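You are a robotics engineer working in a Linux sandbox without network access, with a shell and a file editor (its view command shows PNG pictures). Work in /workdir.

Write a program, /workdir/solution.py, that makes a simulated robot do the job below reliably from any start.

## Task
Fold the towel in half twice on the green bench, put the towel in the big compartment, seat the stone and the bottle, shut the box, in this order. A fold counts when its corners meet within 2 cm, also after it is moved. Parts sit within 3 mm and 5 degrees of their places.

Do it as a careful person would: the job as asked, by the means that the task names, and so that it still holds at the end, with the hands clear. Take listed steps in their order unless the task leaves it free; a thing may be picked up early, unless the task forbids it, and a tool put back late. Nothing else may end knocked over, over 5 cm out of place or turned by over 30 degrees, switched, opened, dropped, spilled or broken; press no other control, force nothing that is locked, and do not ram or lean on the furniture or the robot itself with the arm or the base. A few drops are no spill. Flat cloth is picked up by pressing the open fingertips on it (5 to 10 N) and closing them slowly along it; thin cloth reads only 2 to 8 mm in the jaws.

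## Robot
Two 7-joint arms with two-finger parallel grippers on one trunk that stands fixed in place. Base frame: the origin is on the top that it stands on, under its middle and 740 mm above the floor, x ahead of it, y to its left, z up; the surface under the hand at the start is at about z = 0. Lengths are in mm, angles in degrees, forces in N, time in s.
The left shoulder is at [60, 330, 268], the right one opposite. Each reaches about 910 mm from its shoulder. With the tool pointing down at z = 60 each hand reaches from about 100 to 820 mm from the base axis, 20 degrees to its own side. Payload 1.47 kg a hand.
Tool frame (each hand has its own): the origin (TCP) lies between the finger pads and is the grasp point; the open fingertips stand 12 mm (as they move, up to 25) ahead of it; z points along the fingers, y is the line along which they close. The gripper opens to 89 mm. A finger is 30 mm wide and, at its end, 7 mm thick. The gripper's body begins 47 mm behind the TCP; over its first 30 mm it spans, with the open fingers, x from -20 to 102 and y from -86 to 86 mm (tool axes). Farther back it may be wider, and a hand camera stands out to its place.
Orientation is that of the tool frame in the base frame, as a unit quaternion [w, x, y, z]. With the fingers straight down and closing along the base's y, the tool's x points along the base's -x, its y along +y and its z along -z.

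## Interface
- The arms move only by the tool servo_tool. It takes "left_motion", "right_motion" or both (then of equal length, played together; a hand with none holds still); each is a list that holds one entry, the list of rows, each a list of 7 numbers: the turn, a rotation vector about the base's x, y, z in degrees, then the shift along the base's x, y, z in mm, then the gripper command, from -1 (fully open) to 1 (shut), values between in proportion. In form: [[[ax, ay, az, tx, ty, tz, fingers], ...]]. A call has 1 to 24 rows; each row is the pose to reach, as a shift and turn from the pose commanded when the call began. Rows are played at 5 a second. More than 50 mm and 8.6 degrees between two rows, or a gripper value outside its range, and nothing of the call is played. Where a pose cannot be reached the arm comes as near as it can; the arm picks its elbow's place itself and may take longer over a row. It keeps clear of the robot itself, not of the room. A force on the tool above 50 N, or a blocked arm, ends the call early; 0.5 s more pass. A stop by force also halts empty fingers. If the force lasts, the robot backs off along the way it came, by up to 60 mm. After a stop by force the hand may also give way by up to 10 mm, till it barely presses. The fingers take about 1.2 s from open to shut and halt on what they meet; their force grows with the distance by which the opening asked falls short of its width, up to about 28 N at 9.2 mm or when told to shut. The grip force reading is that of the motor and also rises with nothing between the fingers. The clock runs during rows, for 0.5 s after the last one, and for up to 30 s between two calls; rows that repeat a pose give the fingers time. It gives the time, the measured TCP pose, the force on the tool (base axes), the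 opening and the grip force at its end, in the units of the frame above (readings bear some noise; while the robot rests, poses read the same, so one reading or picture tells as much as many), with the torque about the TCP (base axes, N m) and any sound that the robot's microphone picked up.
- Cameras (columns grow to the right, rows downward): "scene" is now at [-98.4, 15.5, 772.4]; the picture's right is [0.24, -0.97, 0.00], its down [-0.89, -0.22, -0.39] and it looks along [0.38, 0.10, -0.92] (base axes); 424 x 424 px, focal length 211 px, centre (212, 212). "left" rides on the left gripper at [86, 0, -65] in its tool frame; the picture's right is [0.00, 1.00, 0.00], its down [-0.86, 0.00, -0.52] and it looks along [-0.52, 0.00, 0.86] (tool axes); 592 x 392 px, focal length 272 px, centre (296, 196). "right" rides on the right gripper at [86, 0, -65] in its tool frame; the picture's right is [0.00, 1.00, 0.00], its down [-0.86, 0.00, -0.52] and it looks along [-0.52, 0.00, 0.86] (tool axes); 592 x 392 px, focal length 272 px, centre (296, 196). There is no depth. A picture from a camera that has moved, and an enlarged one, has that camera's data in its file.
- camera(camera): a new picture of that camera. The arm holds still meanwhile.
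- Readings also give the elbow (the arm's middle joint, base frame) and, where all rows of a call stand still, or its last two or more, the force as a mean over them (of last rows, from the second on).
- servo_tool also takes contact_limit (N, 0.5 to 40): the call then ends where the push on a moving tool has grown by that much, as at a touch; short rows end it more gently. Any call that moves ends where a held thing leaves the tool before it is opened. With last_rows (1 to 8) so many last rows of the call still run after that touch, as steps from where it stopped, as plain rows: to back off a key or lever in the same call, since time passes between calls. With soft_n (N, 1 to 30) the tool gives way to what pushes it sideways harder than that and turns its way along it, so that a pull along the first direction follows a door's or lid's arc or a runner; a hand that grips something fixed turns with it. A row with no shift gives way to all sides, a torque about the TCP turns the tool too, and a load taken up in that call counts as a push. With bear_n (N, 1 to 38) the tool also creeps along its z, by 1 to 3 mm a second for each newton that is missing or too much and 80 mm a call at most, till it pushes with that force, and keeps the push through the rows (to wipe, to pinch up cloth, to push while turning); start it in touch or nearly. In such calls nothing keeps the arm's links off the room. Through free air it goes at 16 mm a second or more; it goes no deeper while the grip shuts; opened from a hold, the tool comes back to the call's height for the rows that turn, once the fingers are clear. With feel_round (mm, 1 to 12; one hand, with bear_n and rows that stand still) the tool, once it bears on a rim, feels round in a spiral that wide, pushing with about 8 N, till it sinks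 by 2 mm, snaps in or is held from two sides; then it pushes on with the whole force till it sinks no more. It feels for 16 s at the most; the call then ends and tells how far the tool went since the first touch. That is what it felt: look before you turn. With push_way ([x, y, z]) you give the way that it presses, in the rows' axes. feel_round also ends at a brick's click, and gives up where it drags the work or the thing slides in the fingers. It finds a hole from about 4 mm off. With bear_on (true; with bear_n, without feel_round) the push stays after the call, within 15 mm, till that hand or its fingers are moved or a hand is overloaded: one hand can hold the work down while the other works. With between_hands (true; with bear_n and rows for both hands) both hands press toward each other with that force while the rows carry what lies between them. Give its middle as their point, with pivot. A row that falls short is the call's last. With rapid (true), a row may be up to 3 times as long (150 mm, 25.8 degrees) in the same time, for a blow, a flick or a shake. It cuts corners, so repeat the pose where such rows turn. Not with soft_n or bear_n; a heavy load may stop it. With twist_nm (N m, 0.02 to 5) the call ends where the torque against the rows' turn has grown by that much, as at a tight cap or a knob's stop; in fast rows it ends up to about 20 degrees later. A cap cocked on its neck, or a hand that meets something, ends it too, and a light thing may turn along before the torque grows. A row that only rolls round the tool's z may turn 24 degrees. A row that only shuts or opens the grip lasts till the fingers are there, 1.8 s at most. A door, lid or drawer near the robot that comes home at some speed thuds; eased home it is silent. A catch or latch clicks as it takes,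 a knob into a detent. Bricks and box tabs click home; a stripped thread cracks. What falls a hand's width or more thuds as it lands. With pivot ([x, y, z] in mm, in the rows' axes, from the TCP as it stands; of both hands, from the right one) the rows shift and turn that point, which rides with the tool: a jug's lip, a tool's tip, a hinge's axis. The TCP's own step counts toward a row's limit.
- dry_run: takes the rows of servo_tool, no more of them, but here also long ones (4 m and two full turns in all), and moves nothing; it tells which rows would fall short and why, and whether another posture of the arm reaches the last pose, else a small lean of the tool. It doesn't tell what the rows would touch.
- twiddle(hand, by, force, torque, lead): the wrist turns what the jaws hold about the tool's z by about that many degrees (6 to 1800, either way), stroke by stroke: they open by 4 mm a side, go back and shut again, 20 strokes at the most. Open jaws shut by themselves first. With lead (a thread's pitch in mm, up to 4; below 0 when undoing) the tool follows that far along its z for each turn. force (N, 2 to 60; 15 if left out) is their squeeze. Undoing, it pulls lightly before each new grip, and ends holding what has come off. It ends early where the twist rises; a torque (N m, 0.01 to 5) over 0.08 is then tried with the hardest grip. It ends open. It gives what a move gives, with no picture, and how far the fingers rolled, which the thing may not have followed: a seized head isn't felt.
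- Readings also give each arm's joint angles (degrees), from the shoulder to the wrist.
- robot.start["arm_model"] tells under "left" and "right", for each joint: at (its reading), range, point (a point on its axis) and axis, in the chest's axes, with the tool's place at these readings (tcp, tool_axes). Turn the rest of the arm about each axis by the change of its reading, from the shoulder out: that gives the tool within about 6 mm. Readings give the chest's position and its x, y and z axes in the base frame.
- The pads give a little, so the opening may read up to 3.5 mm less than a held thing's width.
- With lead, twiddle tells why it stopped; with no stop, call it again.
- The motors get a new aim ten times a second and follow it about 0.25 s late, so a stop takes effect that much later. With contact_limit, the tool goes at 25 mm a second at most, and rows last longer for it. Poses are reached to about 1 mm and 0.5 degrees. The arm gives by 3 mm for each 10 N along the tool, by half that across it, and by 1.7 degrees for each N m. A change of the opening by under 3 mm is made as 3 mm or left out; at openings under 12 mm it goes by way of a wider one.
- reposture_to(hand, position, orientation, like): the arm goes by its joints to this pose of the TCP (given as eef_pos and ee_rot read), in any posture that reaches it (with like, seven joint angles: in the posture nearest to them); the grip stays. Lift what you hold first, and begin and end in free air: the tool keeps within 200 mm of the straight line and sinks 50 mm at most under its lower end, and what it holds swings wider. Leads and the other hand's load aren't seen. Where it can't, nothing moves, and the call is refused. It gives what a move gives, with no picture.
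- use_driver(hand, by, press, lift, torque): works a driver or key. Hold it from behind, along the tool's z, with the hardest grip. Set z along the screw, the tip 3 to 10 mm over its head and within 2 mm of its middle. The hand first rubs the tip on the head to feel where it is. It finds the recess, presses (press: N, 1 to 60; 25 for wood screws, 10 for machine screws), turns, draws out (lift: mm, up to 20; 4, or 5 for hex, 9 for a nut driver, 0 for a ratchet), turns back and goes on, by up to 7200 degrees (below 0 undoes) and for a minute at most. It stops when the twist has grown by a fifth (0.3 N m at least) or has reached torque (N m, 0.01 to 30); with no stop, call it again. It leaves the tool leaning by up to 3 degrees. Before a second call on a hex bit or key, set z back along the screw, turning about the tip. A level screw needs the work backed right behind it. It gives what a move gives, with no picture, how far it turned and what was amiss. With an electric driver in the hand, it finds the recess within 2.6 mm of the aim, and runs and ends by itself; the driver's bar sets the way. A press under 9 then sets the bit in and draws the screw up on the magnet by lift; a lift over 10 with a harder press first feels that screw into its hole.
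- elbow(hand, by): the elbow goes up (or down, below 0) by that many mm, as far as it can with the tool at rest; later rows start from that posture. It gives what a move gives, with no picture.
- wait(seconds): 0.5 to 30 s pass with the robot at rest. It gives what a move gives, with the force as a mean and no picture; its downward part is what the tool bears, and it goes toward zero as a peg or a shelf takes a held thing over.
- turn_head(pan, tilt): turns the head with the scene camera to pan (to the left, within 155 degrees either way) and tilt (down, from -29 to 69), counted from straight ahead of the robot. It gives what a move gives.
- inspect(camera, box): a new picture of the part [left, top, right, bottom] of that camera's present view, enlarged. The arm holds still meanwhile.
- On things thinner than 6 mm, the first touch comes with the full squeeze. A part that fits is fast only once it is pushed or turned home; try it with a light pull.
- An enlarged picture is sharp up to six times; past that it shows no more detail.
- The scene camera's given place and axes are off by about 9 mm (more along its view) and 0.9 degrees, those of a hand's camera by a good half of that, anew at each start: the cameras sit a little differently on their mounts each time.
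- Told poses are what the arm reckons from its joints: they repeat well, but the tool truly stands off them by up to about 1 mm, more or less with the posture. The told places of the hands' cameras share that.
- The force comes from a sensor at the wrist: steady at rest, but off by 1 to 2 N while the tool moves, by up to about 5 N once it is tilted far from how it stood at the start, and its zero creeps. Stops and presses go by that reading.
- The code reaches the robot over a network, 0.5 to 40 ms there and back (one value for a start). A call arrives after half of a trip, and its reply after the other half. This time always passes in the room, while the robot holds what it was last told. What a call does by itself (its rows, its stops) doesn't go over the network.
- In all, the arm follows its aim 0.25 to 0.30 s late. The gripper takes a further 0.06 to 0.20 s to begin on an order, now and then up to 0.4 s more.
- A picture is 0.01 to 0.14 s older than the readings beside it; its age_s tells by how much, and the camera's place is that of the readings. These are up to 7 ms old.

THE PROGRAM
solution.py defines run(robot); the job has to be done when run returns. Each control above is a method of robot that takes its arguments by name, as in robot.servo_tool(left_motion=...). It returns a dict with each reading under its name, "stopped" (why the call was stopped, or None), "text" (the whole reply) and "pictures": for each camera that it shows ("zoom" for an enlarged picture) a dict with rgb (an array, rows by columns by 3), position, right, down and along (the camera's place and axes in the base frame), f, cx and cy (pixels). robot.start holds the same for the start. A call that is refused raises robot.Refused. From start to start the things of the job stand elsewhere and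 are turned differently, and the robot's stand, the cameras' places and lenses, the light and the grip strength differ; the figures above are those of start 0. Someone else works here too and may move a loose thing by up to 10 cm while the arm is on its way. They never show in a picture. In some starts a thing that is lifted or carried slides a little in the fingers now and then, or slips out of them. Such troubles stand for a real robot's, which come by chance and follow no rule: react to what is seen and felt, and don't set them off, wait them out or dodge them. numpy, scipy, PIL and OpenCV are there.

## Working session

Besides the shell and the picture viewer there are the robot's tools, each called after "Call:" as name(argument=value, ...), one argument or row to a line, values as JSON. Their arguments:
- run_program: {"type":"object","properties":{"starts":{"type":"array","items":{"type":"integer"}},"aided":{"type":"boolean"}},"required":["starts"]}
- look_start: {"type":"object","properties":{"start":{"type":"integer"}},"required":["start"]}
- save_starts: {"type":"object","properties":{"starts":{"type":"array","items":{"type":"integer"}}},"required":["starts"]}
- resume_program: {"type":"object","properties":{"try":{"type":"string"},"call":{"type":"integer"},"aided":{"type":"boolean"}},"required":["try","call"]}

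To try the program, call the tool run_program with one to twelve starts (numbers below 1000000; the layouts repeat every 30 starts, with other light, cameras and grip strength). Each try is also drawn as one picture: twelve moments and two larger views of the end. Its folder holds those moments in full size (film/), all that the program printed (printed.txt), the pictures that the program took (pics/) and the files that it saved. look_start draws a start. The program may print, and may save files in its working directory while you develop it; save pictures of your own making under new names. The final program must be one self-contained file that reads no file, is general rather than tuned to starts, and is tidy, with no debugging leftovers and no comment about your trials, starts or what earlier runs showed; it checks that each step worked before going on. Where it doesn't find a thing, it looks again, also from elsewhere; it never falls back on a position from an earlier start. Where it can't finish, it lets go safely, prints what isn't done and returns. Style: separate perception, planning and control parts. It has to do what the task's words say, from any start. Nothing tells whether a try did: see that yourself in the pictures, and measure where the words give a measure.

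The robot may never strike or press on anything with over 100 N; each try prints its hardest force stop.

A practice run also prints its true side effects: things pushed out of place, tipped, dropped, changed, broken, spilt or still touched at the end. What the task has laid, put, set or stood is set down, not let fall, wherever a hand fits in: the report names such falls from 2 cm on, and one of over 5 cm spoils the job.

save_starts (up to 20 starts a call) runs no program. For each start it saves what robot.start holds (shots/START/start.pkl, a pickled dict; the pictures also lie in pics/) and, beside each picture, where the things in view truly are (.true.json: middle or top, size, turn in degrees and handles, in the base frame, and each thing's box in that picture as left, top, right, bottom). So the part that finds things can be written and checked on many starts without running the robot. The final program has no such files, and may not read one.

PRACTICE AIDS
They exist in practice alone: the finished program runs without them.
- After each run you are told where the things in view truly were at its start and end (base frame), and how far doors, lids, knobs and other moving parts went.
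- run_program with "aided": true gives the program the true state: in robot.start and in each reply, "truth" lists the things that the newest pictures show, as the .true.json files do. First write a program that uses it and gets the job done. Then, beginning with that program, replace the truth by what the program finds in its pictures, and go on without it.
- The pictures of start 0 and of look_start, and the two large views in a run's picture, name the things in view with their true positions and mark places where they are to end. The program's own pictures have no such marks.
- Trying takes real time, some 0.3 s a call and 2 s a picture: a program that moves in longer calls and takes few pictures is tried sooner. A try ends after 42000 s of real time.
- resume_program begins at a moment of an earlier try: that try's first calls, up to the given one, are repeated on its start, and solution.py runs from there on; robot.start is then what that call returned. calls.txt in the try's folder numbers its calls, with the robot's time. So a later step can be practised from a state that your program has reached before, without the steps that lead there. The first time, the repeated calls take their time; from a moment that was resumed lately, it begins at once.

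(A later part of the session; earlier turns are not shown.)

```bash
cd /workdir/dev; cat > lay.py <<'E'
from off import *
import re
def layouts():
    out={}
    for d in sorted(glob.glob('/workdir/runs/2[012]*_start*')):
        n=int(d.split('start')[1])%30; f=sorted(glob.glob(d+'/s*.pkl'))
        if f and int(f[0][-7:-4])<110: out[n]=f[0].split('runs/')[1]
    return dict(sorted(out.items()))
E
cat > t63.py <<'E'
from lay import *
def reach(box,room):
    R=replace(room,prisms={'box':box.prism}).with_open_box(); out=[]
    for name in SEATS:
        grips,widths,costs=grips_of(Thing(name,standing((300,0),0)),True); seats=seat_poses(name,box)
        out.append(max(access(h,seats[0].then(grips),R,widths+8,HOVER[name]).max() for h in HANDS))
    return np.array(out)
tot=bad=0
for n,f in layouts().items():
    room,things=room_of(f); box=things['box']; res=[]
    for a in range(0,360,30):
        b=Thing('box',box.pose.shifted(at_height(90*direction(a),0)))
        pts=b.prism.lattice(20)
        if replace(room,prisms={}).clearance(pts).min()<5: continue
        r=reach(b,room); res.append(''.join(c for c,v in zip('SBL',r) if v<=0) or '.'); tot+=1; bad+=r.min()<=0
    print(n,box.centre.round(),round(box.yaw),reach(box,room).round(),' '.join(res))
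print(bad,tot)
E
python3 t63.py
```

```text
0 [ 272. -138.] -37 [16. 40. 40.] . . . . . . . . . .
1 [ 172. -587.] -38 [16. 40. 40.] . . . . .
2 [319. 161.] 164 [16. 40. 40.] . . . . . .
3 [261.  82.] -15 [16. 40. 40.] . . . . . . . . . . .
4 [295. 156.] -132 [16. 40. 40.] . . . . . . . .
5 [296. 385.] -2 [16. 31. 40.] . . . . .
6 [201.  93.] -162 [16. 38. 40.] . . . . . . . .
7 [ 304. -247.] -39 [16. 34. 40.] . . . . . . . .
8 [185. 120.] 7 [16. 38. 40.] . . . . .
9 [262.  93.] -118 [16. 40. 40.] . . . . . .
10 [252. 142.] -110 [16. 40. 40.] . . . . . . .
11 [ 259. -558.] 26 [16. 40. 40.] . . . . . . . . . . . .
12 [323. 188.] -18 [16. 40. 40.] . . . . . .
13 [ 283. -373.] -25 [16. 29. 40.] . . . . . . . . .
14 [ 325. -406.] 142 [16. 27. 40.] . . . . . . . . . . .
15 [219. 124.] 128 [16. 38. 40.] . . . . . . .
16 [232.  54.] -149 [16. 40. 40.] . . . . . . . . .
17 [ 259. -144.] -83 [16. 38. 40.] . . . . . . . . .
18 [216. 109.] -83 [16. 39. 40.] . . . . . .
19 [ 255. -574.] -89 [16. 35. 40.] . . . . . . . . . . . .
20 [314.  55.] -74 [16. 40. 40.] . . . . . . .
21 [292. 385.] -150 [16. 29. 40.] . . . . . . . .
22 [265.  58.] -51 [16. 40. 40.] . . . . . . .
23 [261.  92.] -2 [16. 40. 40.] . . . . . . . . . .
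24 [281. 524.] 76 [16. 40. 40.] . . . . . . . . . . .
25 [289. 113.] 84 [16. 40. 40.] . . . . . . . . . . .
26 [292. 171.] -104 [16. 40. 40.] . . . . .
27 [280.  80.] -115 [16. 40. 40.] . . . . . . . .
28 [ 293. -359.] 105 [ 6. 24. 40.] . . . . . . .
29 [ 298. -236.] -146 [16. 38. 40.] . . . . . . . . . . .
0 245
```

```bash
cd /workdir; ls runs/220_start22/s*.pkl | xargs -n1 basename | tr '\n' ' '; sed -n 186,330p src/g_strokes.py
```

```text
s061.pkl s1027.pkl s181.pkl s212.pkl s248.pkl s315.pkl s344.pkl s373.pkl s402.pkl s431.pkl s466.pkl s491.pkl s568.pkl s606.pkl s639.pkl s674.pkl s713.pkl s735.pkl s767.pkl s799.pkl s831.pkl s860.pkl s886.pkl s912.pkl s938.pkl s967.pkl s998.pkl HALVE, SPREAD = Stroke("halve", (126.0, -126.0), TOWEL_SIDE), Stroke("spread", (0.0,), HALF_SIDE, 325.0)
SHIFT = Stroke("shift", (0.0,), TOWEL_SIDE)
FLIPS = {side: Stroke("flip", (side * 52.0,), HALF_SIDE) for side in (1, -1)}
STOWS = {side: Stroke("stow", (side * 44.0,), HALF_SIDE, HALF_SIDE) for side in (1, -1)}


@dataclass
class Meeting:
    """The hands in the air: the `holder` takes a corner and holds it at `top`, the `runner` runs down the hem.

    The runner offers the corner with the pinched hem on top, so that it stands out from the fingertips as a flap,
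    and banked, so that the rest of the hem falls clear of it. The flap is on the far side if `flap` is 1, else
    on the robot's; `roll` is the turn of the wrist that brings the hem on top, `swing` that of both hands about the vertical.
    """
    top: np.ndarray
    runner: str
    flap: int
    roll: float
    swing: float

    @classmethod
    def after(cls, pinch, jaw, top, swing):
        return cls(np.array(top), jaw.hand, -pinch.side * SIDES[jaw.hand], -180.0 * (pinch.side == jaw.side), swing)

    @property
    def holder(self):
        return other(self.runner)

    def pose(self, hand, out, down, lean, roll=0.0, swing=0.0):
        """A hand with its fingertips out to its own side and down from the top, and its wrist leaning to that side."""
        bearing = 90 * SIDES[hand] + swing
        axes = tool_axes(bearing, lean) @ turn(2, SIDES[hand] * roll)
        return Pose(self.top + at_height(out * direction(bearing), -down) - tip_length(3.0) * axes[:, 2], axes)

    def offering(self, out, lean=85.0):
        return self.pose(self.runner, out, 20.0, lean, self.roll + self.flap * BANK, self.swing)

    def taking(self, away):
        """The holder with its pads on the corner of the flap, or `away` from it."""
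        axes = self.offering(0.0).axes @ turn(2, self.roll) @ turn(0, 180 + SIDES[self.runner] * self.flap * FLAP_SLANT)
        return Pose(self.top - 20 * UP - (FLAP_LENGTH - CORNER_DEPTH + away + tip_length(3.0)) * axes[:, 2], axes)

    def holding(self, swing=0.0):
        """The holder with the hem towards the runner. The cloth curls to the flap's side, which `swing` makes up for."""
        return self.pose(self.holder, 0.0, 0.0, 20.0, swing=-self.flap * SIDES[self.runner] * swing)

    def running(self, out, down):
        return self.pose(self.runner, out, down, np.interp(down, (25.0, 90.0), (90.0, 80.0)))

    def margin(self, room):
        poses = {self.runner: (self.offering(0.0, 25.0), self.offering(0.0), self.offering(90.0), self.running(130.0, 30.0), self.running(70.0, 260.0)),
                 self.holder: (self.taking(90.0), self.taking(0.0), self.holding())}
        postures = {hand: np.array([upright_posture(hand, pose) for pose in poses[hand]]) for hand in HANDS}
        return np.min([(room_gap(hand, joints, room.walls), 3 * joint_slack(joints), reach_slack(joints)) for hand in HANDS for joints in postures[hand]])

    def hangs(self):
        """The stances, states and postures in which the hands can hold the hem level once they have both of its corners."""
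        for hands, facing in ((HANDS, 0.0), (HANDS[::-1], 180.0)):
            stance = tuple(Jaw(hand, side, HOLDER_LEAN if hand == self.holder else RUNNER_LEAN) for hand, side in zip(hands, (-1, 1)))
            state = HALVE.state(np.r_[self.top[:2], facing], 0.0, 400.0)
            starts = {self.holder: self.holding(), self.runner: self.running(30.0, 270.0)}
            joints = {jaw.hand: follow(jaw.hand, upright_posture(jaw.hand, starts[jaw.hand]), straight(starts[jaw.hand], jaw.pose(own)))[-1]
                      for jaw, own in zip(stance, state)}
            if min(map(joint_slack, joints.values())) > 8:
                yield stance, state, joints


def pinching_holds(tip, spread=90.0):
    """The holds on the two hems of a corner. The frame `tip` faces between them; `spread` is the angle that they make."""
    return [Hold(Stroke("pinch", (way * PINCH_INSET,), 0.0), [placed(placed(tip, 0.0, 0.0, -way * spread / 2), PINCH_ROOM, way * PINCH_INSET)])
            for way in (1, -1)]


def stowing_holds(tips):
    """The holds on both hems of the twice folded towel; `tips` faces from its four tips along its diagonal."""
    return [Hold(STOWS[side], [placed(tips, 0.0, 0.0, -45 * side)]) for side in STOWS]


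def scooping_state(shut, opening, back=0.0, down=0.0):
    """The state of an open jaw whose rear fingertip is that far back and down from where it is in the state `shut`.

    Under the hem the arm has reach to spare, so that the jaw can always take its best tilt there.
    """
    tilt = shut[0, 4] + (SCOOP_TILT - shut[0, 4]) * opening / FULL_OPENING * np.interp(back, (9.0, 40.0), (1.0, 0.0))
    ahead, up = opening / 2 * direction(tilt)
    return np.c_[placed(shut, ahead - back), shut[:, 3] + up - down, [tilt]]


def plucking_holds(towel, cost=0.0):
    """Holds on the top layer alone, by which the towel falls open however it is folded."""
    points = [point for point in towel.prism.lattice(36) if towel.depth_inside(point) > 25] or [towel.prism.centre]
    return [Hold(SPREAD, [np.r_[point, facing]], cost) for point in points for facing in range(0, 360, 45)]


def unfolding_holds(towel, spreads_made):
    """The holds that take a rumpled towel up by a corner, or else lay a corner free; the more that has failed, the less it promises."""
    def bite(index):
        return placed(np.r_[towel.at(index), towel.inward(index)], BITE_DEPTH)

    def hem(index):
        """How likely the outline is an edge of the cloth's own there."""
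        return towel.thinness(bite(index)) * (0.3 + 0.7 * towel.free.take(index, mode="wrap"))

    spreading = 130 + 5 * min(spreads_made, 6)
    holds = [Hold(SPREAD, [bite(index)], spreading - 12 * hem(index)) for index in range(0, len(towel.outline), 30)]
    holds += plucking_holds(towel, spreading + 30)
    for corner in towel.corners:
        for hold in pinching_holds(corner.frame, corner.spread):
            way, run = hold.stroke.side, towel.smooth_run(corner.index, hold.stroke.side)
            flat = towel.thinness(placed(corner.frame, 26.0)) * hem(corner.index + 35 * way) * np.sqrt(hem(corner.index + 60 * way))
            holds.append(replace(hold, cost=190 * (1 - corner.merit ** 0.75 * flat ** 0.27 * min(run / 70, 1.0))))
            index = corner.index + way * int(np.clip(run - 20, 30, CORNER_ROOM))
            holds.append(Hold(SPREAD, [bite(index)], spreading - 20 * corner.merit - 10 * hem(index)))
    return holds


def folded_holds(towel, stroke, station):
    """The next holds on a towel that a stroke has folded at a station."""
    middle = np.r_[towel.prism.centre, station[2] + wrap(towel.prism.yaw - station[2], 90.0)]
    size = np.ptp(np.percentile(towel.seen_from(middle), (8, 92), axis=0), axis=0)
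    excess = size - (HALF_SIDE, stroke.width)
    note("folded?", excess, towel.area / size.prod())
    if (excess > 22).any() or (excess < -22).any() or not 0.9 < towel.area / size.prod() < 1.06:
        raise Trouble("the outline of the towel is not that of the fold")
    if stroke.kind == "flip":
        return stowing_holds(towel.square_corner(placed(towel.aligned(middle), size[0] / 2, -stroke.side * size[1] / 2, 135 * stroke.side)))
    tips = {end: towel.square_corner(placed(middle, -size[0] / 2, end * size[1] / 2, -45 * end))[:2] for end in FLIPS}
    return [Hold(FLIPS[end], [np.r_[tips[end], heading(tips[-end] - tips[end])]]) for end in FLIPS]


def arm_margin(hand, joints, room, opening):
    """How far a working arm is from its limits and from the room."""
    tool = arm_chain(hand, joints)[2]
    prisms = [prism for prism in (*room.prisms.values(), *FEET[:2], *FEET[4:]) if (tool.point[..., 2] < prism.height + 100).any()]
    points = gripper_points(opening)
    from_shoulder = (norm(arm_spheres(hand, joints) - SHOULDER[other(hand)]) - SPHERE_RADII).min(-1)
    return np.min([3 * (joint_slack(joints) - 3), reach_slack(joints) - 3, room_gap(hand, joints, room.walls) - 13,
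                   3 * things_gap(tool, points, prisms), things_gap(tool, points, FEET[2:4]) - 21,
                   *np.nan_to_num([from_shoulder - 148, 2 * (80 - np.abs(joints[..., 4])), 3 * (joints[..., 5] - 4)])], axis=0)


def pair_margin(joints):
    """How far the working arms are from each other, or the one from the resting other."""
    gap = arms_gap({**{hand: resting_posture(hand) for hand in HANDS}, **joints})
    return 5 * (gap - 4) if len(joints) == 2 else 2 * (gap - 33)
```

```bash
cd /workdir; sed -n 1,145p src/d_towel.py
```

```text
# ======================================================================================
# Perception: the towel
# ======================================================================================

def blurred(image, width):
    return cv2.GaussianBlur(image, (0, 0), float(width))


def grain_of(view, point):
    """The fine pattern that a view shows on things as far away as `point`, with the same contrast all over."""
    pixel = view.pixel_size(point)
    shade = np.log(view.rgb @ np.float32([1.0, 0.6, 0.0]) + 8)
    grain = blurred(shade, 0.7 / pixel) - blurred(shade, 2.5 / pixel)
    return grain / np.sqrt(blurred(grain ** 2, 2.0 / pixel) + 1e-6)


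class Relief:
    """The height of what lies on a part of the bench: that at which the grain of several views agrees."""

    LEVELS = np.arange(-6.0, 56.0)

    def __init__(self, views, grid):
        self.grid = grid
        grains = [grain_of(view, at_height(grid.points.mean((0, 1)), 0.0)) for view in views]
        shown = ([grid.show(view, grain, level) for view, grain in zip(views, grains)] for level in self.LEVELS)
        accord = np.array([np.mean([a * b for a, b in itertools.combinations(sheets, 2)], axis=0) for sheets in shown])
        bare = np.all([grid.show(view, view.material("bench"), 0.0) > 0.99 for view in views], axis=0)
        near, wide = (np.array([blurred(sheet, width / grid.cell) for sheet in accord]) for width in (3.0, 7.0))
        smooth = ndimage.gaussian_filter1d(near + ndimage.maximum_filter1d(wide, 5, axis=0), 0.8, axis=0)
        peak = smooth[1:-1].argmax(0) + 1
        below, best, above = (np.take_along_axis(smooth, peak[None] + step, 0)[0] for step in (-1, 0, 1))
        heights = self.LEVELS[peak] + np.clip((above - below) / np.maximum(4 * best - 2 * below - 2 * above, 1e-6), -1, 1)
        self.heights = ndimage.median_filter(heights, 5) - self._ground(accord, ndimage.binary_erosion(bare, iterations=6))

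    def _ground(self, accord, bare):
        """The plane on which the bare bench seems to lie."""
        offsets = self.grid.points - self.grid.points.mean((0, 1))
        terms, sectors = at_height(offsets / 300, 1.0), heading(offsets) // 30
        patches = [patch for patch in (bare & (sectors == sector) for sector in range(-6, 6)) if patch.sum() > 300]
        profiles = [accord[:13, patch].mean(1) for patch in patches]
        levels = [np.average(self.LEVELS[:13], weights=(profile - 0.6 * profile.max()).clip(1e-9)) for profile in profiles]
        rows = np.reshape([terms[patch].mean(0) for patch in patches], (-1, 3))
        return terms @ least_squares(lambda plane: np.r_[rows @ plane - levels, 0.2 * plane], np.zeros(3), loss="soft_l1", f_scale=0.4).x

    def at(self, points):
        return self.grid.read(self.heights, points)


def crossing(first, second):
    """Where the straight lines through two runs of points meet."""
    (a, u), (b, v) = ((points.mean(0), np.linalg.svd(points - points.mean(0))[2][0]) for points in (first, second))
    return a + u * np.linalg.lstsq(np.stack([u, -v], 1), b - a, rcond=None)[0][0]


@dataclass
class Corner:
    """A corner of the towel's outline; `merit` is near 1 if it is shaped like one of the cloth's own, lying flat."""
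    index: int
    point: np.ndarray
    inward: float
    spread: float
    merit: float

    @property
    def frame(self):
        return np.r_[self.point, self.inward]


class Towel:
    """The towel as some views show it from above. Its outline, at the height `level`, runs anticlockwise with a point every millimetre."""

    def __init__(self, views, bench, level=1.5, ground="bench"):
        self.views = views
        grid = Grid(bench.centre, np.ptp(bench.corners(), axis=0) / 2, 1.25)
        bare, cover = (np.any([grid.show(view, view.material(name), level) > 0.5 for view in views], axis=0) for name in (ground, "towel"))
        cover = ndimage.binary_opening(cover & ~bare & (bench.distance(grid.points) < -8), iterations=2)
        contours = cv2.findContours(ndimage.binary_dilation(cover).astype(np.uint8), cv2.RETR_EXTERNAL, cv2.CHAIN_APPROX_NONE)[0]
        self.area = max(map(cv2.contourArea, contours), default=0.0) * grid.cell ** 2
        if self.area < 3000:
            raise Trouble("the towel is not in view")
        points = ndimage.gaussian_filter1d(grid.place(max(contours, key=cv2.contourArea)[::-1, 0]), 1.5, axis=0, mode="wrap")
        lengths = np.r_[0, np.cumsum(norm(np.diff(points, axis=0)))]
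        self.outline = np.stack([np.interp(np.arange(0, lengths[-1]), lengths, values) for values in points.T], -1)
        self.prism = bounding_rect(self.outline, 50.0)
        self.free = grid.read(bare, self.outline - 4 * direction(self.inward(np.arange(len(self.outline)), 4))) > 0.5

    @cached_property
    def relief(self):
        low, high = self.outline.min(0), self.outline.max(0)
        return Relief(self.views[:3], Grid((low + high) / 2, (high - low) / 2 + 40, 1.1))

    def at(self, index):
        return self.outline[np.asarray(index, int) % len(self.outline)]

    def inward(self, index, reach=15):
        return heading(left_of(self.at(index + reach) - self.at(index - reach)))

    def depth_inside(self, point):
        return cv2.pointPolygonTest(self.outline.astype(np.float32), tuple(map(float, point[:2])), True)

    def thinness(self, frame):
        """Near 1 if the cloth round a frame is a single layer on the bench."""
        patch = Rect(frame[:2], frame[2], (22.0, 26.0)).lattice(4)
        return 1 / (1 + (max(np.percentile(self.relief.at(patch), 60) - 2.5, 0.0) / 3.5) ** 2)

    def bend(self, index, reach):
        return wrap(self.inward(index + reach // 2 + 2, reach // 2) - self.inward(index - reach // 2 - 2, reach // 2))

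    def straight_run(self, index, way):
        """How far the outline runs straight from a corner on, forwards (way 1) or backwards (-1)."""
        for length in range(20, 320, 5):
            points = self.at(index + way * np.arange(5, length))
            if np.abs((points - points[0]) @ left_of(unit(points[-1] - points[0]))).max() > 1.5 + length / 50:
                break
        return length - 5

    def smooth_run(self, index, way):
        """How far the outline runs from a corner on before it has a kink, as where an edge dives under a fold."""
        lengths = np.arange(25, 320)
        return int(lengths[(np.abs(self.bend(index + way * lengths, 10)) > 33) | (lengths == 319)][0])

    @cached_property
    def corners(self):
        bends = self.bend(np.arange(len(self.outline)), 16)
        corners = []
        for index in np.flatnonzero((bends > 45) & (bends == ndimage.maximum_filter1d(bends, 31, mode="wrap"))):
            runs = [self.straight_run(index, way) for way in (-1, 1)]
            legs = [self.at(index + way * np.arange(5, min(run, 45))) for way, run in zip((-1, 1), runs)]
            point, ways = crossing(*legs), [unit(leg[-1] - leg[0]) for leg in legs]
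            angle = np.degrees(np.arccos(ways[0] @ ways[1]))
            faults = [(angle - 90) / (14 if angle > 90 else 40), max(norm(point - self.at(index)) - 3, 0) / 6,
                      *(max(1 - run / 50, 0) for run in runs), 3 * (1 - self.free.take(index + np.arange(-30, 31), mode="wrap").mean())]
            corners.append(Corner(index, point, heading(sum(ways)), angle, 1 / (1 + np.square(faults).sum())))
        return sorted(corners, key=lambda corner: -corner.merit)

    def corner_near(self, point, inward, reach, merit):
        """The corner of at least that merit which lies near a point and opens about that way, or None."""
        return next((corner for corner in self.corners if corner.merit > merit
                     and norm(corner.point - point) < reach and abs(wrap(corner.inward - inward)) < 30), None)

    def seen_from(self, frame):
        return Rect(frame[:2], frame[2], (0, 0)).inward(self.outline)
```

```bash
cd /workdir/dev; cat > st.py <<'E'
from off import *
def state(f):
    room,things=room_of(f); d=pickle.load(open('/workdir/runs/'+f,'rb'))
    views=[load('/workdir/runs/'+f.split('/')[0]+f'/v{c:03d}.pkl') for c in d['views']]
    return room,things,d,Towel(views,room.bench)
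def top(towel,room=None,things=None,R=230,cell=1.15,tag=''):
    g=Grid(towel.prism.centre,np.array([R,R]),cell); v=towel.views[2]
    im=np.stack([g.show(v,v.rgb[...,c].astype(np.float32),1.5) for c in range(3)],-1)
    w=np.stack([g.show(towel.views[3],towel.views[3].rgb[...,c].astype(np.float32),1.5) for c in range(3)],-1)
    im=np.where(im.sum(-1,keepdims=True)>0,im,w)
    im=np.ascontiguousarray((255*(im/max(np.percentile(im,99),1)).clip(0,1)**1.2).astype(np.uint8))
    P=g.points
    def px(p):
        i=np.unravel_index(norm(P-p[:2]).argmin(),P.shape[:2]); return int(i[1]),int(i[0])
    for c in towel.corners[:4]:
        hs=[h.cost for h in unfolding_holds(towel,0) if h.stroke.kind=='pinch' and norm(h.bites[0][:2]-c.point)<70]
        cv2.putText(im,f"{c.merit:.1f}/{min(hs,default=0):.0f}",px(c.point),0,0.42,(255,255,0))
    cv2.putText(im,tag,(4,14),0,0.5,(255,255,255))
    return im,px
if __name__=='__main__':
    ims=[]
    for s in sys.argv[2:]:
        room,things,d,t=state(f'{sys.argv[1]}/s{int(s):03d}.pkl'); ims.append(top(t,tag=s,cell=float(os.environ.get('C',1.5)))[0])
    save(ims,int(os.environ.get('N',4)))
E
N=4 python3 st.py 220_start22 61 181 212 248 315 344 373 402 431 466 713 860
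```

```text
(no output)
```

View /workdir/dev/m.png

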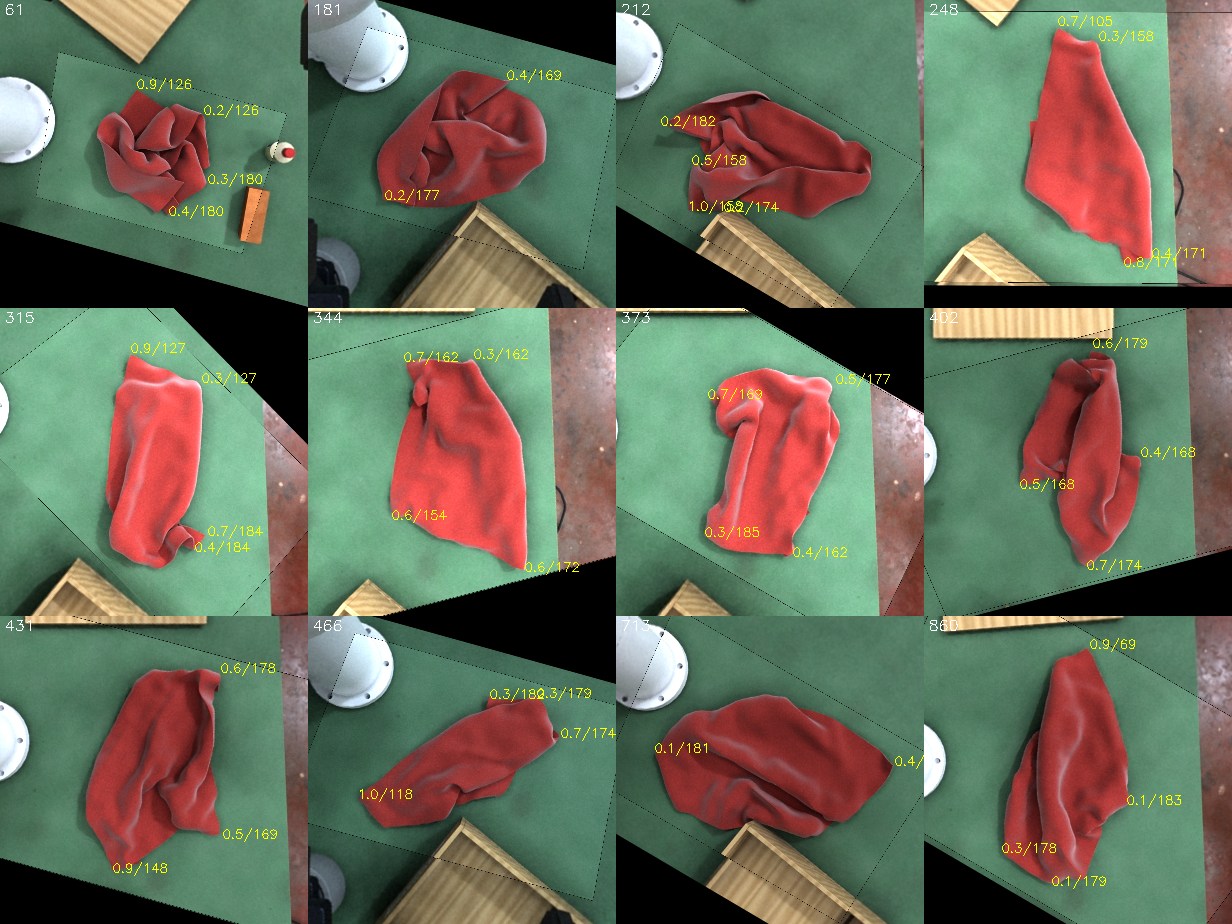

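```bash
cd /workdir; N=3 H=260 python3 dev/vs.py 220_start22 719 741 773 805 880 906 2>&1 | tail -3; cp dev/m.png dev/m1.png; cd dev; N=4 python3 st.py 220_start22 713 735 767 799 860 886 912 938; python3 -c "
import cv2,numpy as np
a=cv2.imread('m1.png');b=cv2.imread('m.png');w=max(a.shape[1],b.shape[1])
cv2.imwrite('m.png',np.vstack([np.pad(i,((0,0),(0,w-i.shape[1]),(0,0))) for i in (a,b)]))"; cut -c1-170 ../runs/220_start24/log.txt | grep -v "SPAN\|SLIDE"
```

```text
[51 67s] COURSE spread (Jaw(hand='right', side=-1, lean=0.0),) 123.07 [[209.0, 150.0, 85.0]] [176.  88.  45.]
[102 174s] SLID [ 0.2 -0.1  5.6  0.   0.6 -0. ]
[103 174s] STOP servo_tool stopped in row 3 (left hand): the held thing left the tool
[103 176s] TROUBLE stopped in row 3 (left hand): the held thing left the tool; the commanded pose is now the measured one
[132 229s] SLID [-0.   0.1  1.3  0.  -1.3  0. ]
[157 272s] SLID [-0.4  0.   5.6  0.   0.1 -0. ]
[162 280s] COURSE pinch (Jaw(hand='left', side=-1, lean=0.0),) 34.55 [[406.0, 285.0, -201.0]] [ 396. -220.  180.]
[182 324s] clamp right 1.7
[190 344s] entered 5.3
[206 360s] ran -11:14(0.91 66 29) -10:21 -2:24 9:24 20:21 28:21 36:23 46:23
[207 361s] clamp left 2.0
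[207 361s] HALVE (Jaw(hand='right', side=-1, lean=50.0), Jaw(hand='left', side=1, lean=10.0)) [ 396. -220.  180.] 32.21
[216 378s] resting [(array([ -4.1, 162. ]), 91, np.float64(0.92)), (array([ -15.7, -143.1]), 87, np.float64(0.98))]
[219 380s] resting [(array([  0.4, 152.4]), 92, np.float64(0.95)), (array([   3.4, -152.9]), 86, np.float64(0.99))]
[240 405s] folded? [ 7.1 13.8] 0.99
[240 405s] COURSE shift (Jaw(hand='left', side=1, lean=24.0),) 16.7 [[328.0, -302.0, 177.0]] [ 327.9 -396.3  173. ]
[242 409s] SCOOP flip 1 Jaw(hand='right', side=-1, lean=0.0) [[ 344.  -453.8   83.2    8.    46. ]] [[ 373.2 -209.5   83.2   12.   -40. ]] [0.7 5.9 0.2] None
[278 475s] FEEL 0.0 0.98
[282 480s] FEEL 0.98 2.9
[286 486s] FEEL 0.98 3.7
[292 492s] TEXT right hand out of reach, row 1 [ 55.2 -30.9  -0.2 140.2  -0.1  70.6  -0. ] [-19.3 -14.2  35.  142.6  26.1  47.2   4.1]
[303 503s] folded? [8.1 8.9] 0.98
[303 503s] COURSE shift (Jaw(hand='left', side=-1, lean=0.0),) 14.05 [[340.0, -239.0, 129.0]] [387.7 -71.2 128. ]
[329 545s] folded? [5.5 9.2] 0.97
[329 545s] COURSE shift (Jaw(hand='right', side=-1, lean=0.0),) 10.49 [[381.0, -66.0, 128.0]] [444.1 -61.7 128. ]
[336 561s] SCOOP stow 1 Jaw(hand='left', side=1, lean=24.0) [[511.3 -38.7 173.1   8.   35. ]] [[325.3 475.8 436.   16.    0. ]] [ 2.8 -0.3  0.2] None
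[370 628s] FEEL 62.0 1.07
[374 634s] FEEL 7.07 2.88
[378 640s] FEEL 7.07 2.73
[382 645s] FEEL 7.07 2.89
[452 748s] COURSE spread (Jaw(hand='left', side=-1, lean=0.0),) 4.86 [[341.0, 525.0, 225.0]] [352. 220. -90.]
[511 856s] COURSE pinch (Jaw(hand='left', side=-1, lean=0.0),) 43.12 [[401.0, 18.0, 59.0]] [ 396. -220.  180.]
[531 896s] clamp right 2.0
[539 916s] entered 5.9
[555 931s] ran -11:16(0.91 66 29) -8:24 3:23 13:22 22:22 31:21 39:22 48:23
[556 933s] clamp left 2.3
[556 933s] TROUBLE the second corner of the towel was not caught
[563 947s] STOP servo_tool stopped in row 4 (left hand): the held thing left the tool
[563 951s] entered jam 11.9
[563 951s] TROUBLE the hem of the towel stands across the fingers
[570 966s] entered 5.3
[586 982s] ran -11:19(0.92 66 29) -5:25 7:25 19:23 29:21 37:21 45:22 54:22
[587 984s] clamp left 2.3
[587 984s] TROUBLE the second corner of the towel was not caught
[590 987s] TEXT left hand out of reach, row 1 [-27.3   4.7  50.4 138.1 -67.9  98.8 145.4] [ 14.2  12.4  30.4  61.7  11.6  97.8 -59.3]
[614 1028s] COURSE pinch (Jaw(hand='left', side=-1, lean=0.0),) 121.69 [[151.0, -60.0, 28.0]] [ 396. -220.  180.]
[635 1077s] clamp right 1.7
[645 1109s] entered 5.3
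[661 1125s] ran -11:22(0.91 65 29) -2:27 12:26 25:25 37:24 48:21 56:17 60:16
[662 1126s] clamp left 2.3
[662 1126s] TROUBLE the second corner of the towel was not caught
[670 1152s] entered 6.9
[690 1172s] ran snag -11:22 -2:23 8:24 19:22 28:22 37:21 45:18 50:15
[691 1174s] clamp left 2.3
[691 1174s] TROUBLE the second corner of the towel was not caught
[699 1197s] entered 5.3
[715 1213s] ran -11:20(0.90 66 29) -4:23 6:25 18:23 28:24 39:21 47:17 51:13
[716 1214s] clamp left 2.3
[716 1214s] TROUBLE the second corner of the towel was not caught
[719 1218s] TEXT left hand out of reach, row 1 [-30.3  -5.   53.6 145.4 -63.2  92.6 143.9] [ 20.9  -3.8  22.5  81.6  11.5  84.8 -30.6]
[743 1257s] COURSE spread (Jaw(hand='left', side=-1, lean=0.0),) 123.79 [[192.0, -118.0, 65.0]] [ 198. -110.   60.]
[777 1314s] COURSE spread (Jaw(hand='left', side=-1, lean=0.0),) 143.19 [[196.0, -126.0, 63.0]] [ 198. -132.   60.]
[806 1358s] COURSE spread (Jaw(hand='right', side=-1, lean=0.0),) 139.78 [[287.0, 102.0, -98.0]] [ 286.  110. -120.]
[843 1431s] COURSE spread (Jaw(hand='right', side=-1, lean=0.0),) 149.34 [[300.0, 99.0, -132.0]] [ 308.   88. -120.]
[874 1484s] COURSE spread (Jaw(hand='right', side=-1, lean=0.0),) 150.09 [[322.0, 89.0, -125.0]] [ 330.   88. -135.]
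```

View /workdir/dev/m.png

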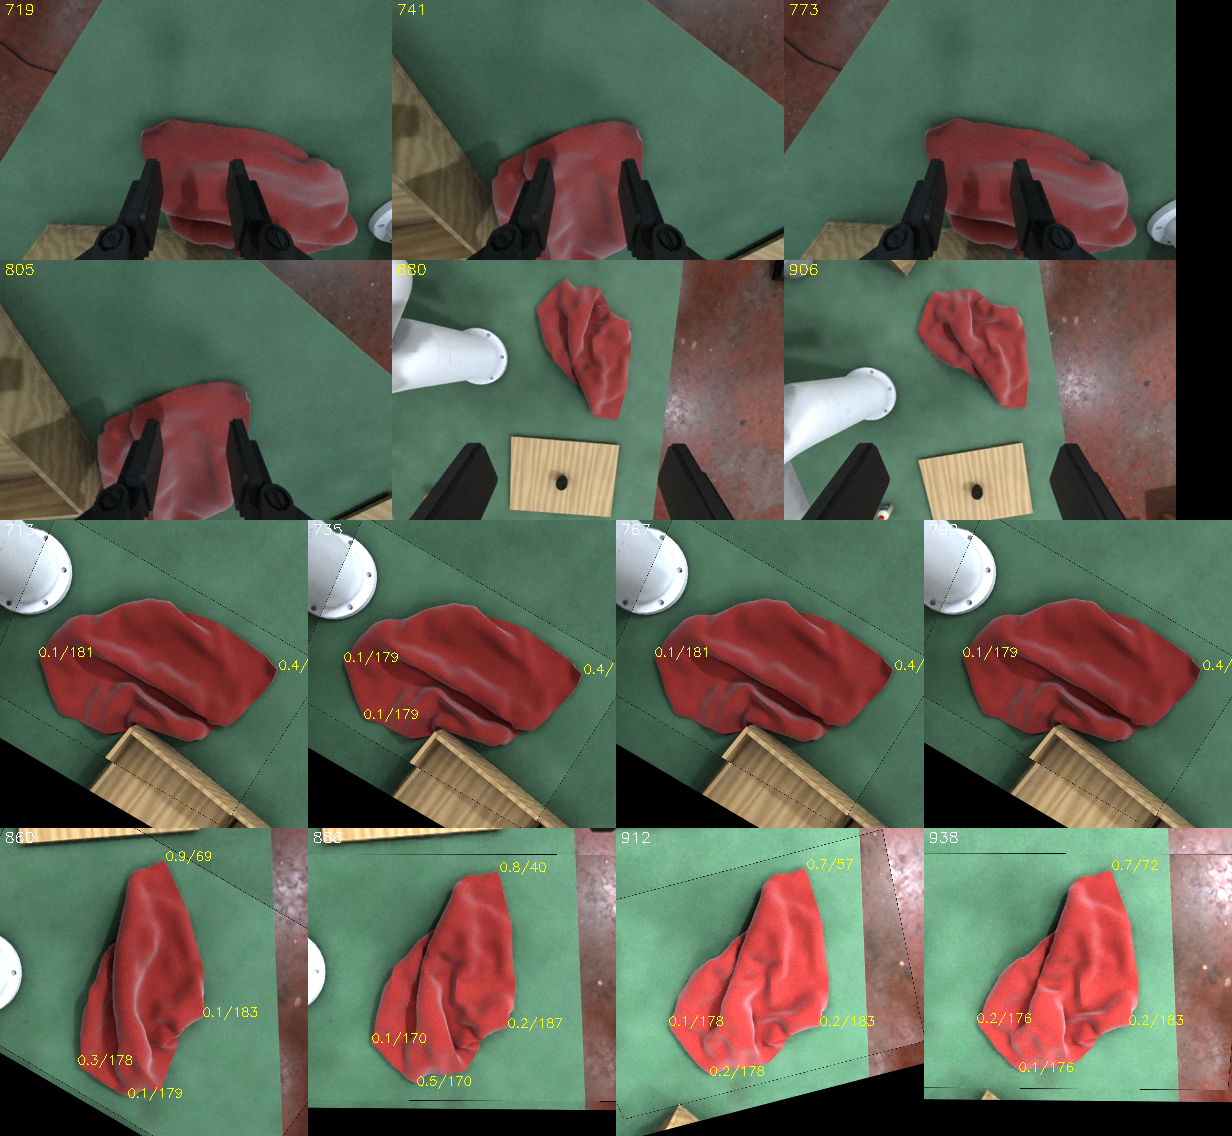

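```bash
cd /workdir; cat src/i_unfurl.py; sed -n 182,205p src/d_towel.py
```

```text
class Unfurler:
    """Gets a pinched towel to hang from two neighbouring corners, each held by its faces."""

    ENTRY, END, DEPTH, GAP = 25.0, 270.0, 16.0, 5.0
    OPENINGS, SWINGS = (50.0, 36.0, 64.0), (0.0, 30.0, 15.0)

    def __init__(self, place, meeting):
        self.place, self.arms, self.eyes, self.meeting = place, place.arms, place.eyes, meeting
        self.runner, self.holder = meeting.runner, meeting.holder

    def _move(self, goals, step=25.0, settle=1, **options):
        return self.arms.move(goals, step, settle, lenient=True, **options)

    def _check_grip(self, hand):
        if not self.arms.holds_cloth(hand):
            raise Trouble("the towel is not in the fingers")

    def _clamp(self, hand):
        """Shuts a hand, a second time if it halts on a twist of the cloth. Returns whether it holds a single layer."""
        arms = self.arms
        for again in (False, True):
            if again:
                arms.grip({hand: 14.0}, rows=2)
            arms.play({hand: [arms.aim[hand]] * 2}, {hand: 0.0}, lenient=True)
            if arms.width(hand) < 3.6:
                break
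        note("clamp", hand, arms.width(hand))
        return arms.holds_cloth(hand) and arms.width(hand) < 2.3

    def _side_view(self):
        tool = self.arms.pose(self.runner)
        return self.eyes.enlarge("scene", tool.outward(cuboid(250, 2, -110, 140))), tool

    def _take_corner(self, opening):
        """Turns the pinch level, so that the corner stands out from it, and shuts the holder on it. Returns whether it is caught."""
        arms, place, meeting, runner, holder = self.arms, self.place, self.meeting, self.runner, self.holder
        place.steer(runner, meeting.offering(0.0, 25.0))
        self._move({runner: meeting.offering(0.0)})
        self._check_grip(runner)
        arms.grip({holder: opening})
        place.steer(holder, meeting.taking(90.0))
        peek("offer", meeting)
        self._move({holder: meeting.taking(0.0)}, 15.0)
        peek("around", meeting)
        arms.grip({holder: 14.0}, rows=4)
        if self._clamp(holder):
            return True
        self._withdraw(holder)
        return False

    def _withdraw(self, hand):
        self.arms.grip({hand: 50.0}, rows=3)
        self._move({hand: self.arms.aim[hand].shifted(-90 * self.arms.aim[hand].axes[:, 2])}, 20.0, settle=0)

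    def _narrow(self, gap):
        """Brings the runner's pads so near each other that the cloth slides between them."""
        self.arms.grip({self.runner: gap}, rows=4)
        if self.arms.width(self.runner) < gap - 0.5:
            self.arms.grip({self.runner: 2 * gap - self.arms.width(self.runner)})
        if self.arms.width(self.runner) > gap + 3:
            note("entered jam", self.arms.width(self.runner))
            raise Trouble("the hem of the towel stands across the fingers")

    def _run_down(self):
        """Runs down the hem, steering so that it stays well between the pads, and shuts on its end. Returns its depth there."""
        gauge, out = None, -14.0
        self._move({self.runner: self.meeting.running(out, self.ENTRY)}, 15.0)
        self._narrow(self.GAP)
        note("entered", self.arms.width(self.runner))
        _S["log"] = []
        for length in np.linspace(self.ENTRY, self.END, 9)[1:]:
            out = min(out + 3.0, length / 2)
            goal = {self.runner: self.meeting.running(out, np.sqrt(length ** 2 - out ** 2))}
            if self._move(goal, 10.0, contact_limit=4.0):
                _S["log"].append("snag")
                self.arms.grip({self.runner: 11.0}, rows=2)
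                if self._move(goal, 10.0, contact_limit=4.0):
                    note("lost", *_S["log"])
                    raise Trouble("the hem of the towel is caught in the fingers")
                self._narrow(self.GAP)
            self._check_grip(self.holder)
            sight = self._side_view()
            gauge = gauge or HemGauge(*sight)
            depth = gauge.depth(*sight)
            _S["log"].append(f"{out:.0f}:{depth:.0f}" + f"({gauge.fit:.2f} {gauge.row} {gauge.column})" * (not _S["log"]))
            if depth < 4.0:
                note("lost", *_S["log"])
                raise Trouble("the hem of the towel was lost")
            out += np.clip(depth - self.DEPTH, -10.0, 15.0)
        note("ran", *_S["log"])
        if not self._clamp(self.runner):
            raise Trouble("the second corner of the towel was not caught")
        return depth

    def _reach_second_corner(self, swing):
        self._check_grip(self.holder)
        self._withdraw(self.runner)
        self.place.steer(self.holder, self.meeting.holding(swing))
        self.place.steer(self.runner, self.meeting.running(130.0, 30.0))
        self.arms.wait(0.5)
        peek("hang", self.meeting)
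        return self._run_down()

    def unfurl(self):
        """Returns how deep the runner holds the hem."""
        self.eyes.turn_head(self.meeting.top[1] / 8, 46.0)
        if not any(self._take_corner(opening) for opening in self.OPENINGS):
            raise Trouble("the corner of the towel was not caught")
        swings = iter(self.SWINGS)
        depth = persist(lambda: self._reach_second_corner(next(swings)), len(self.SWINGS))
        peek("ran", self.meeting)
        return depth

    def give_up(self):
        """Leaves the towel hanging from one hand. Returns that hand."""
        keeper = self.holder if self.arms.holds_cloth(self.holder) else self.runner
        if norm(self.arms.aim[other(keeper)].point[:2] - self.meeting.top[:2]) < 160:
            self._withdraw(other(keeper))
        self.place.rest(other(keeper))
        self._check_grip(keeper)
        return keeper
class HemGauge:
    """Tells from views of a hand's side how deep a hem runs between its nearly shut fingers."""

    def __init__(self, view, tool):
        """Finds the near fingertip, as a grey block with cloth on three sides; `fit` is near 1 if it is clearly seen."""
        pattern = np.ones((49, 18), np.float32)
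        pattern[6:43, 6:] = -1
        fits = cv2.matchTemplate(self._cloth(view, tool), pattern / pattern.size, cv2.TM_CCORR)[:, 10:30]
        self.row, self.column = np.add(np.unravel_index(fits.argmax(), fits.shape), (43, 16))
        self.fit = fits.max()

    @staticmethod
    def _cloth(view, tool):
        """The plane between the fingers in millimetres, from ahead of their tips backwards: 1 for cloth, -1 for grey."""
        ahead, aside = np.meshgrid(np.arange(50.0, -45.0, -1), np.arange(-50.0, 45.0))
        pixels = view.project(tool.outward(np.stack([aside, 0 * aside, ahead], -1)))
        return np.clip(6 * (view.sample(view.colours[..., 0], pixels) - 0.52), -1, 1)

    def depth(self, view, tool):
        """How much of the far finger the cloth hides."""
        strip = self._cloth(view, tool)[self.row + 3:self.row + 12, self.column:].mean(0)
        return float(np.r_[0, np.cumsum(strip)].argmax())
```

```bash
cd /workdir; cat > dev/t64.py <<'E'
import re,glob,collections
C=collections.defaultdict(list)
for f in sorted(glob.glob('runs/2*_start*/log.txt')+glob.glob('runs/1[89]*_start*/log.txt')):
    L=open(f).read().split('\n')
    for i,l in enumerate(L):
        if '] ran ' in l and i+1<len(L) and 'clamp' in L[i+1]:
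            w=L[i+1].split()[-1]; res='?'
            for x in L[i+2:i+24]:
                if 'TROUBLE' in x: res='T'; break
                if 'TOWEL halved' in x: res=x.split()[-2]; break
            C[w].append(res)
for w in sorted(C,key=float): print(w,len(C[w]),' '.join(C[w][-45:]))
E
python3 dev/t64.py; N=4 H=200 python3 dev/vs.py 220_start24 192 206 541 555 572 586 647 661 2>&1 | tail -3
```

```text
0.0 8 T T T T T T T T
1.2 1 T
1.5 2 21 72
1.6 8 14 13 9 4 9 24 20 38
1.7 1 11
1.9 43 8 5 11 48 10 10 10 21 4 4 17 14 8 16 14 6 7 10 10 12 14 11 12 5 5 5 12 14 9 10 5 18 20 5 21 31 43 11 10 8 ? T ?
2.0 56 7 45 7 11 8 42 5 13 8 4 18 25 22 3 10 12 4 9 5 12 5 15 13 11 26 7 13 6 10 3 7 5 5 8 6 8 6 7 8 16 7 10 T ? ?
2.1 17 35 6 5 11 6 4 11 19 12 3 9 9 10 6 12 T T
2.2 5 5 86 10 3 T
2.3 5 T T T T T
2.8 1 T
3.2 1 T
```

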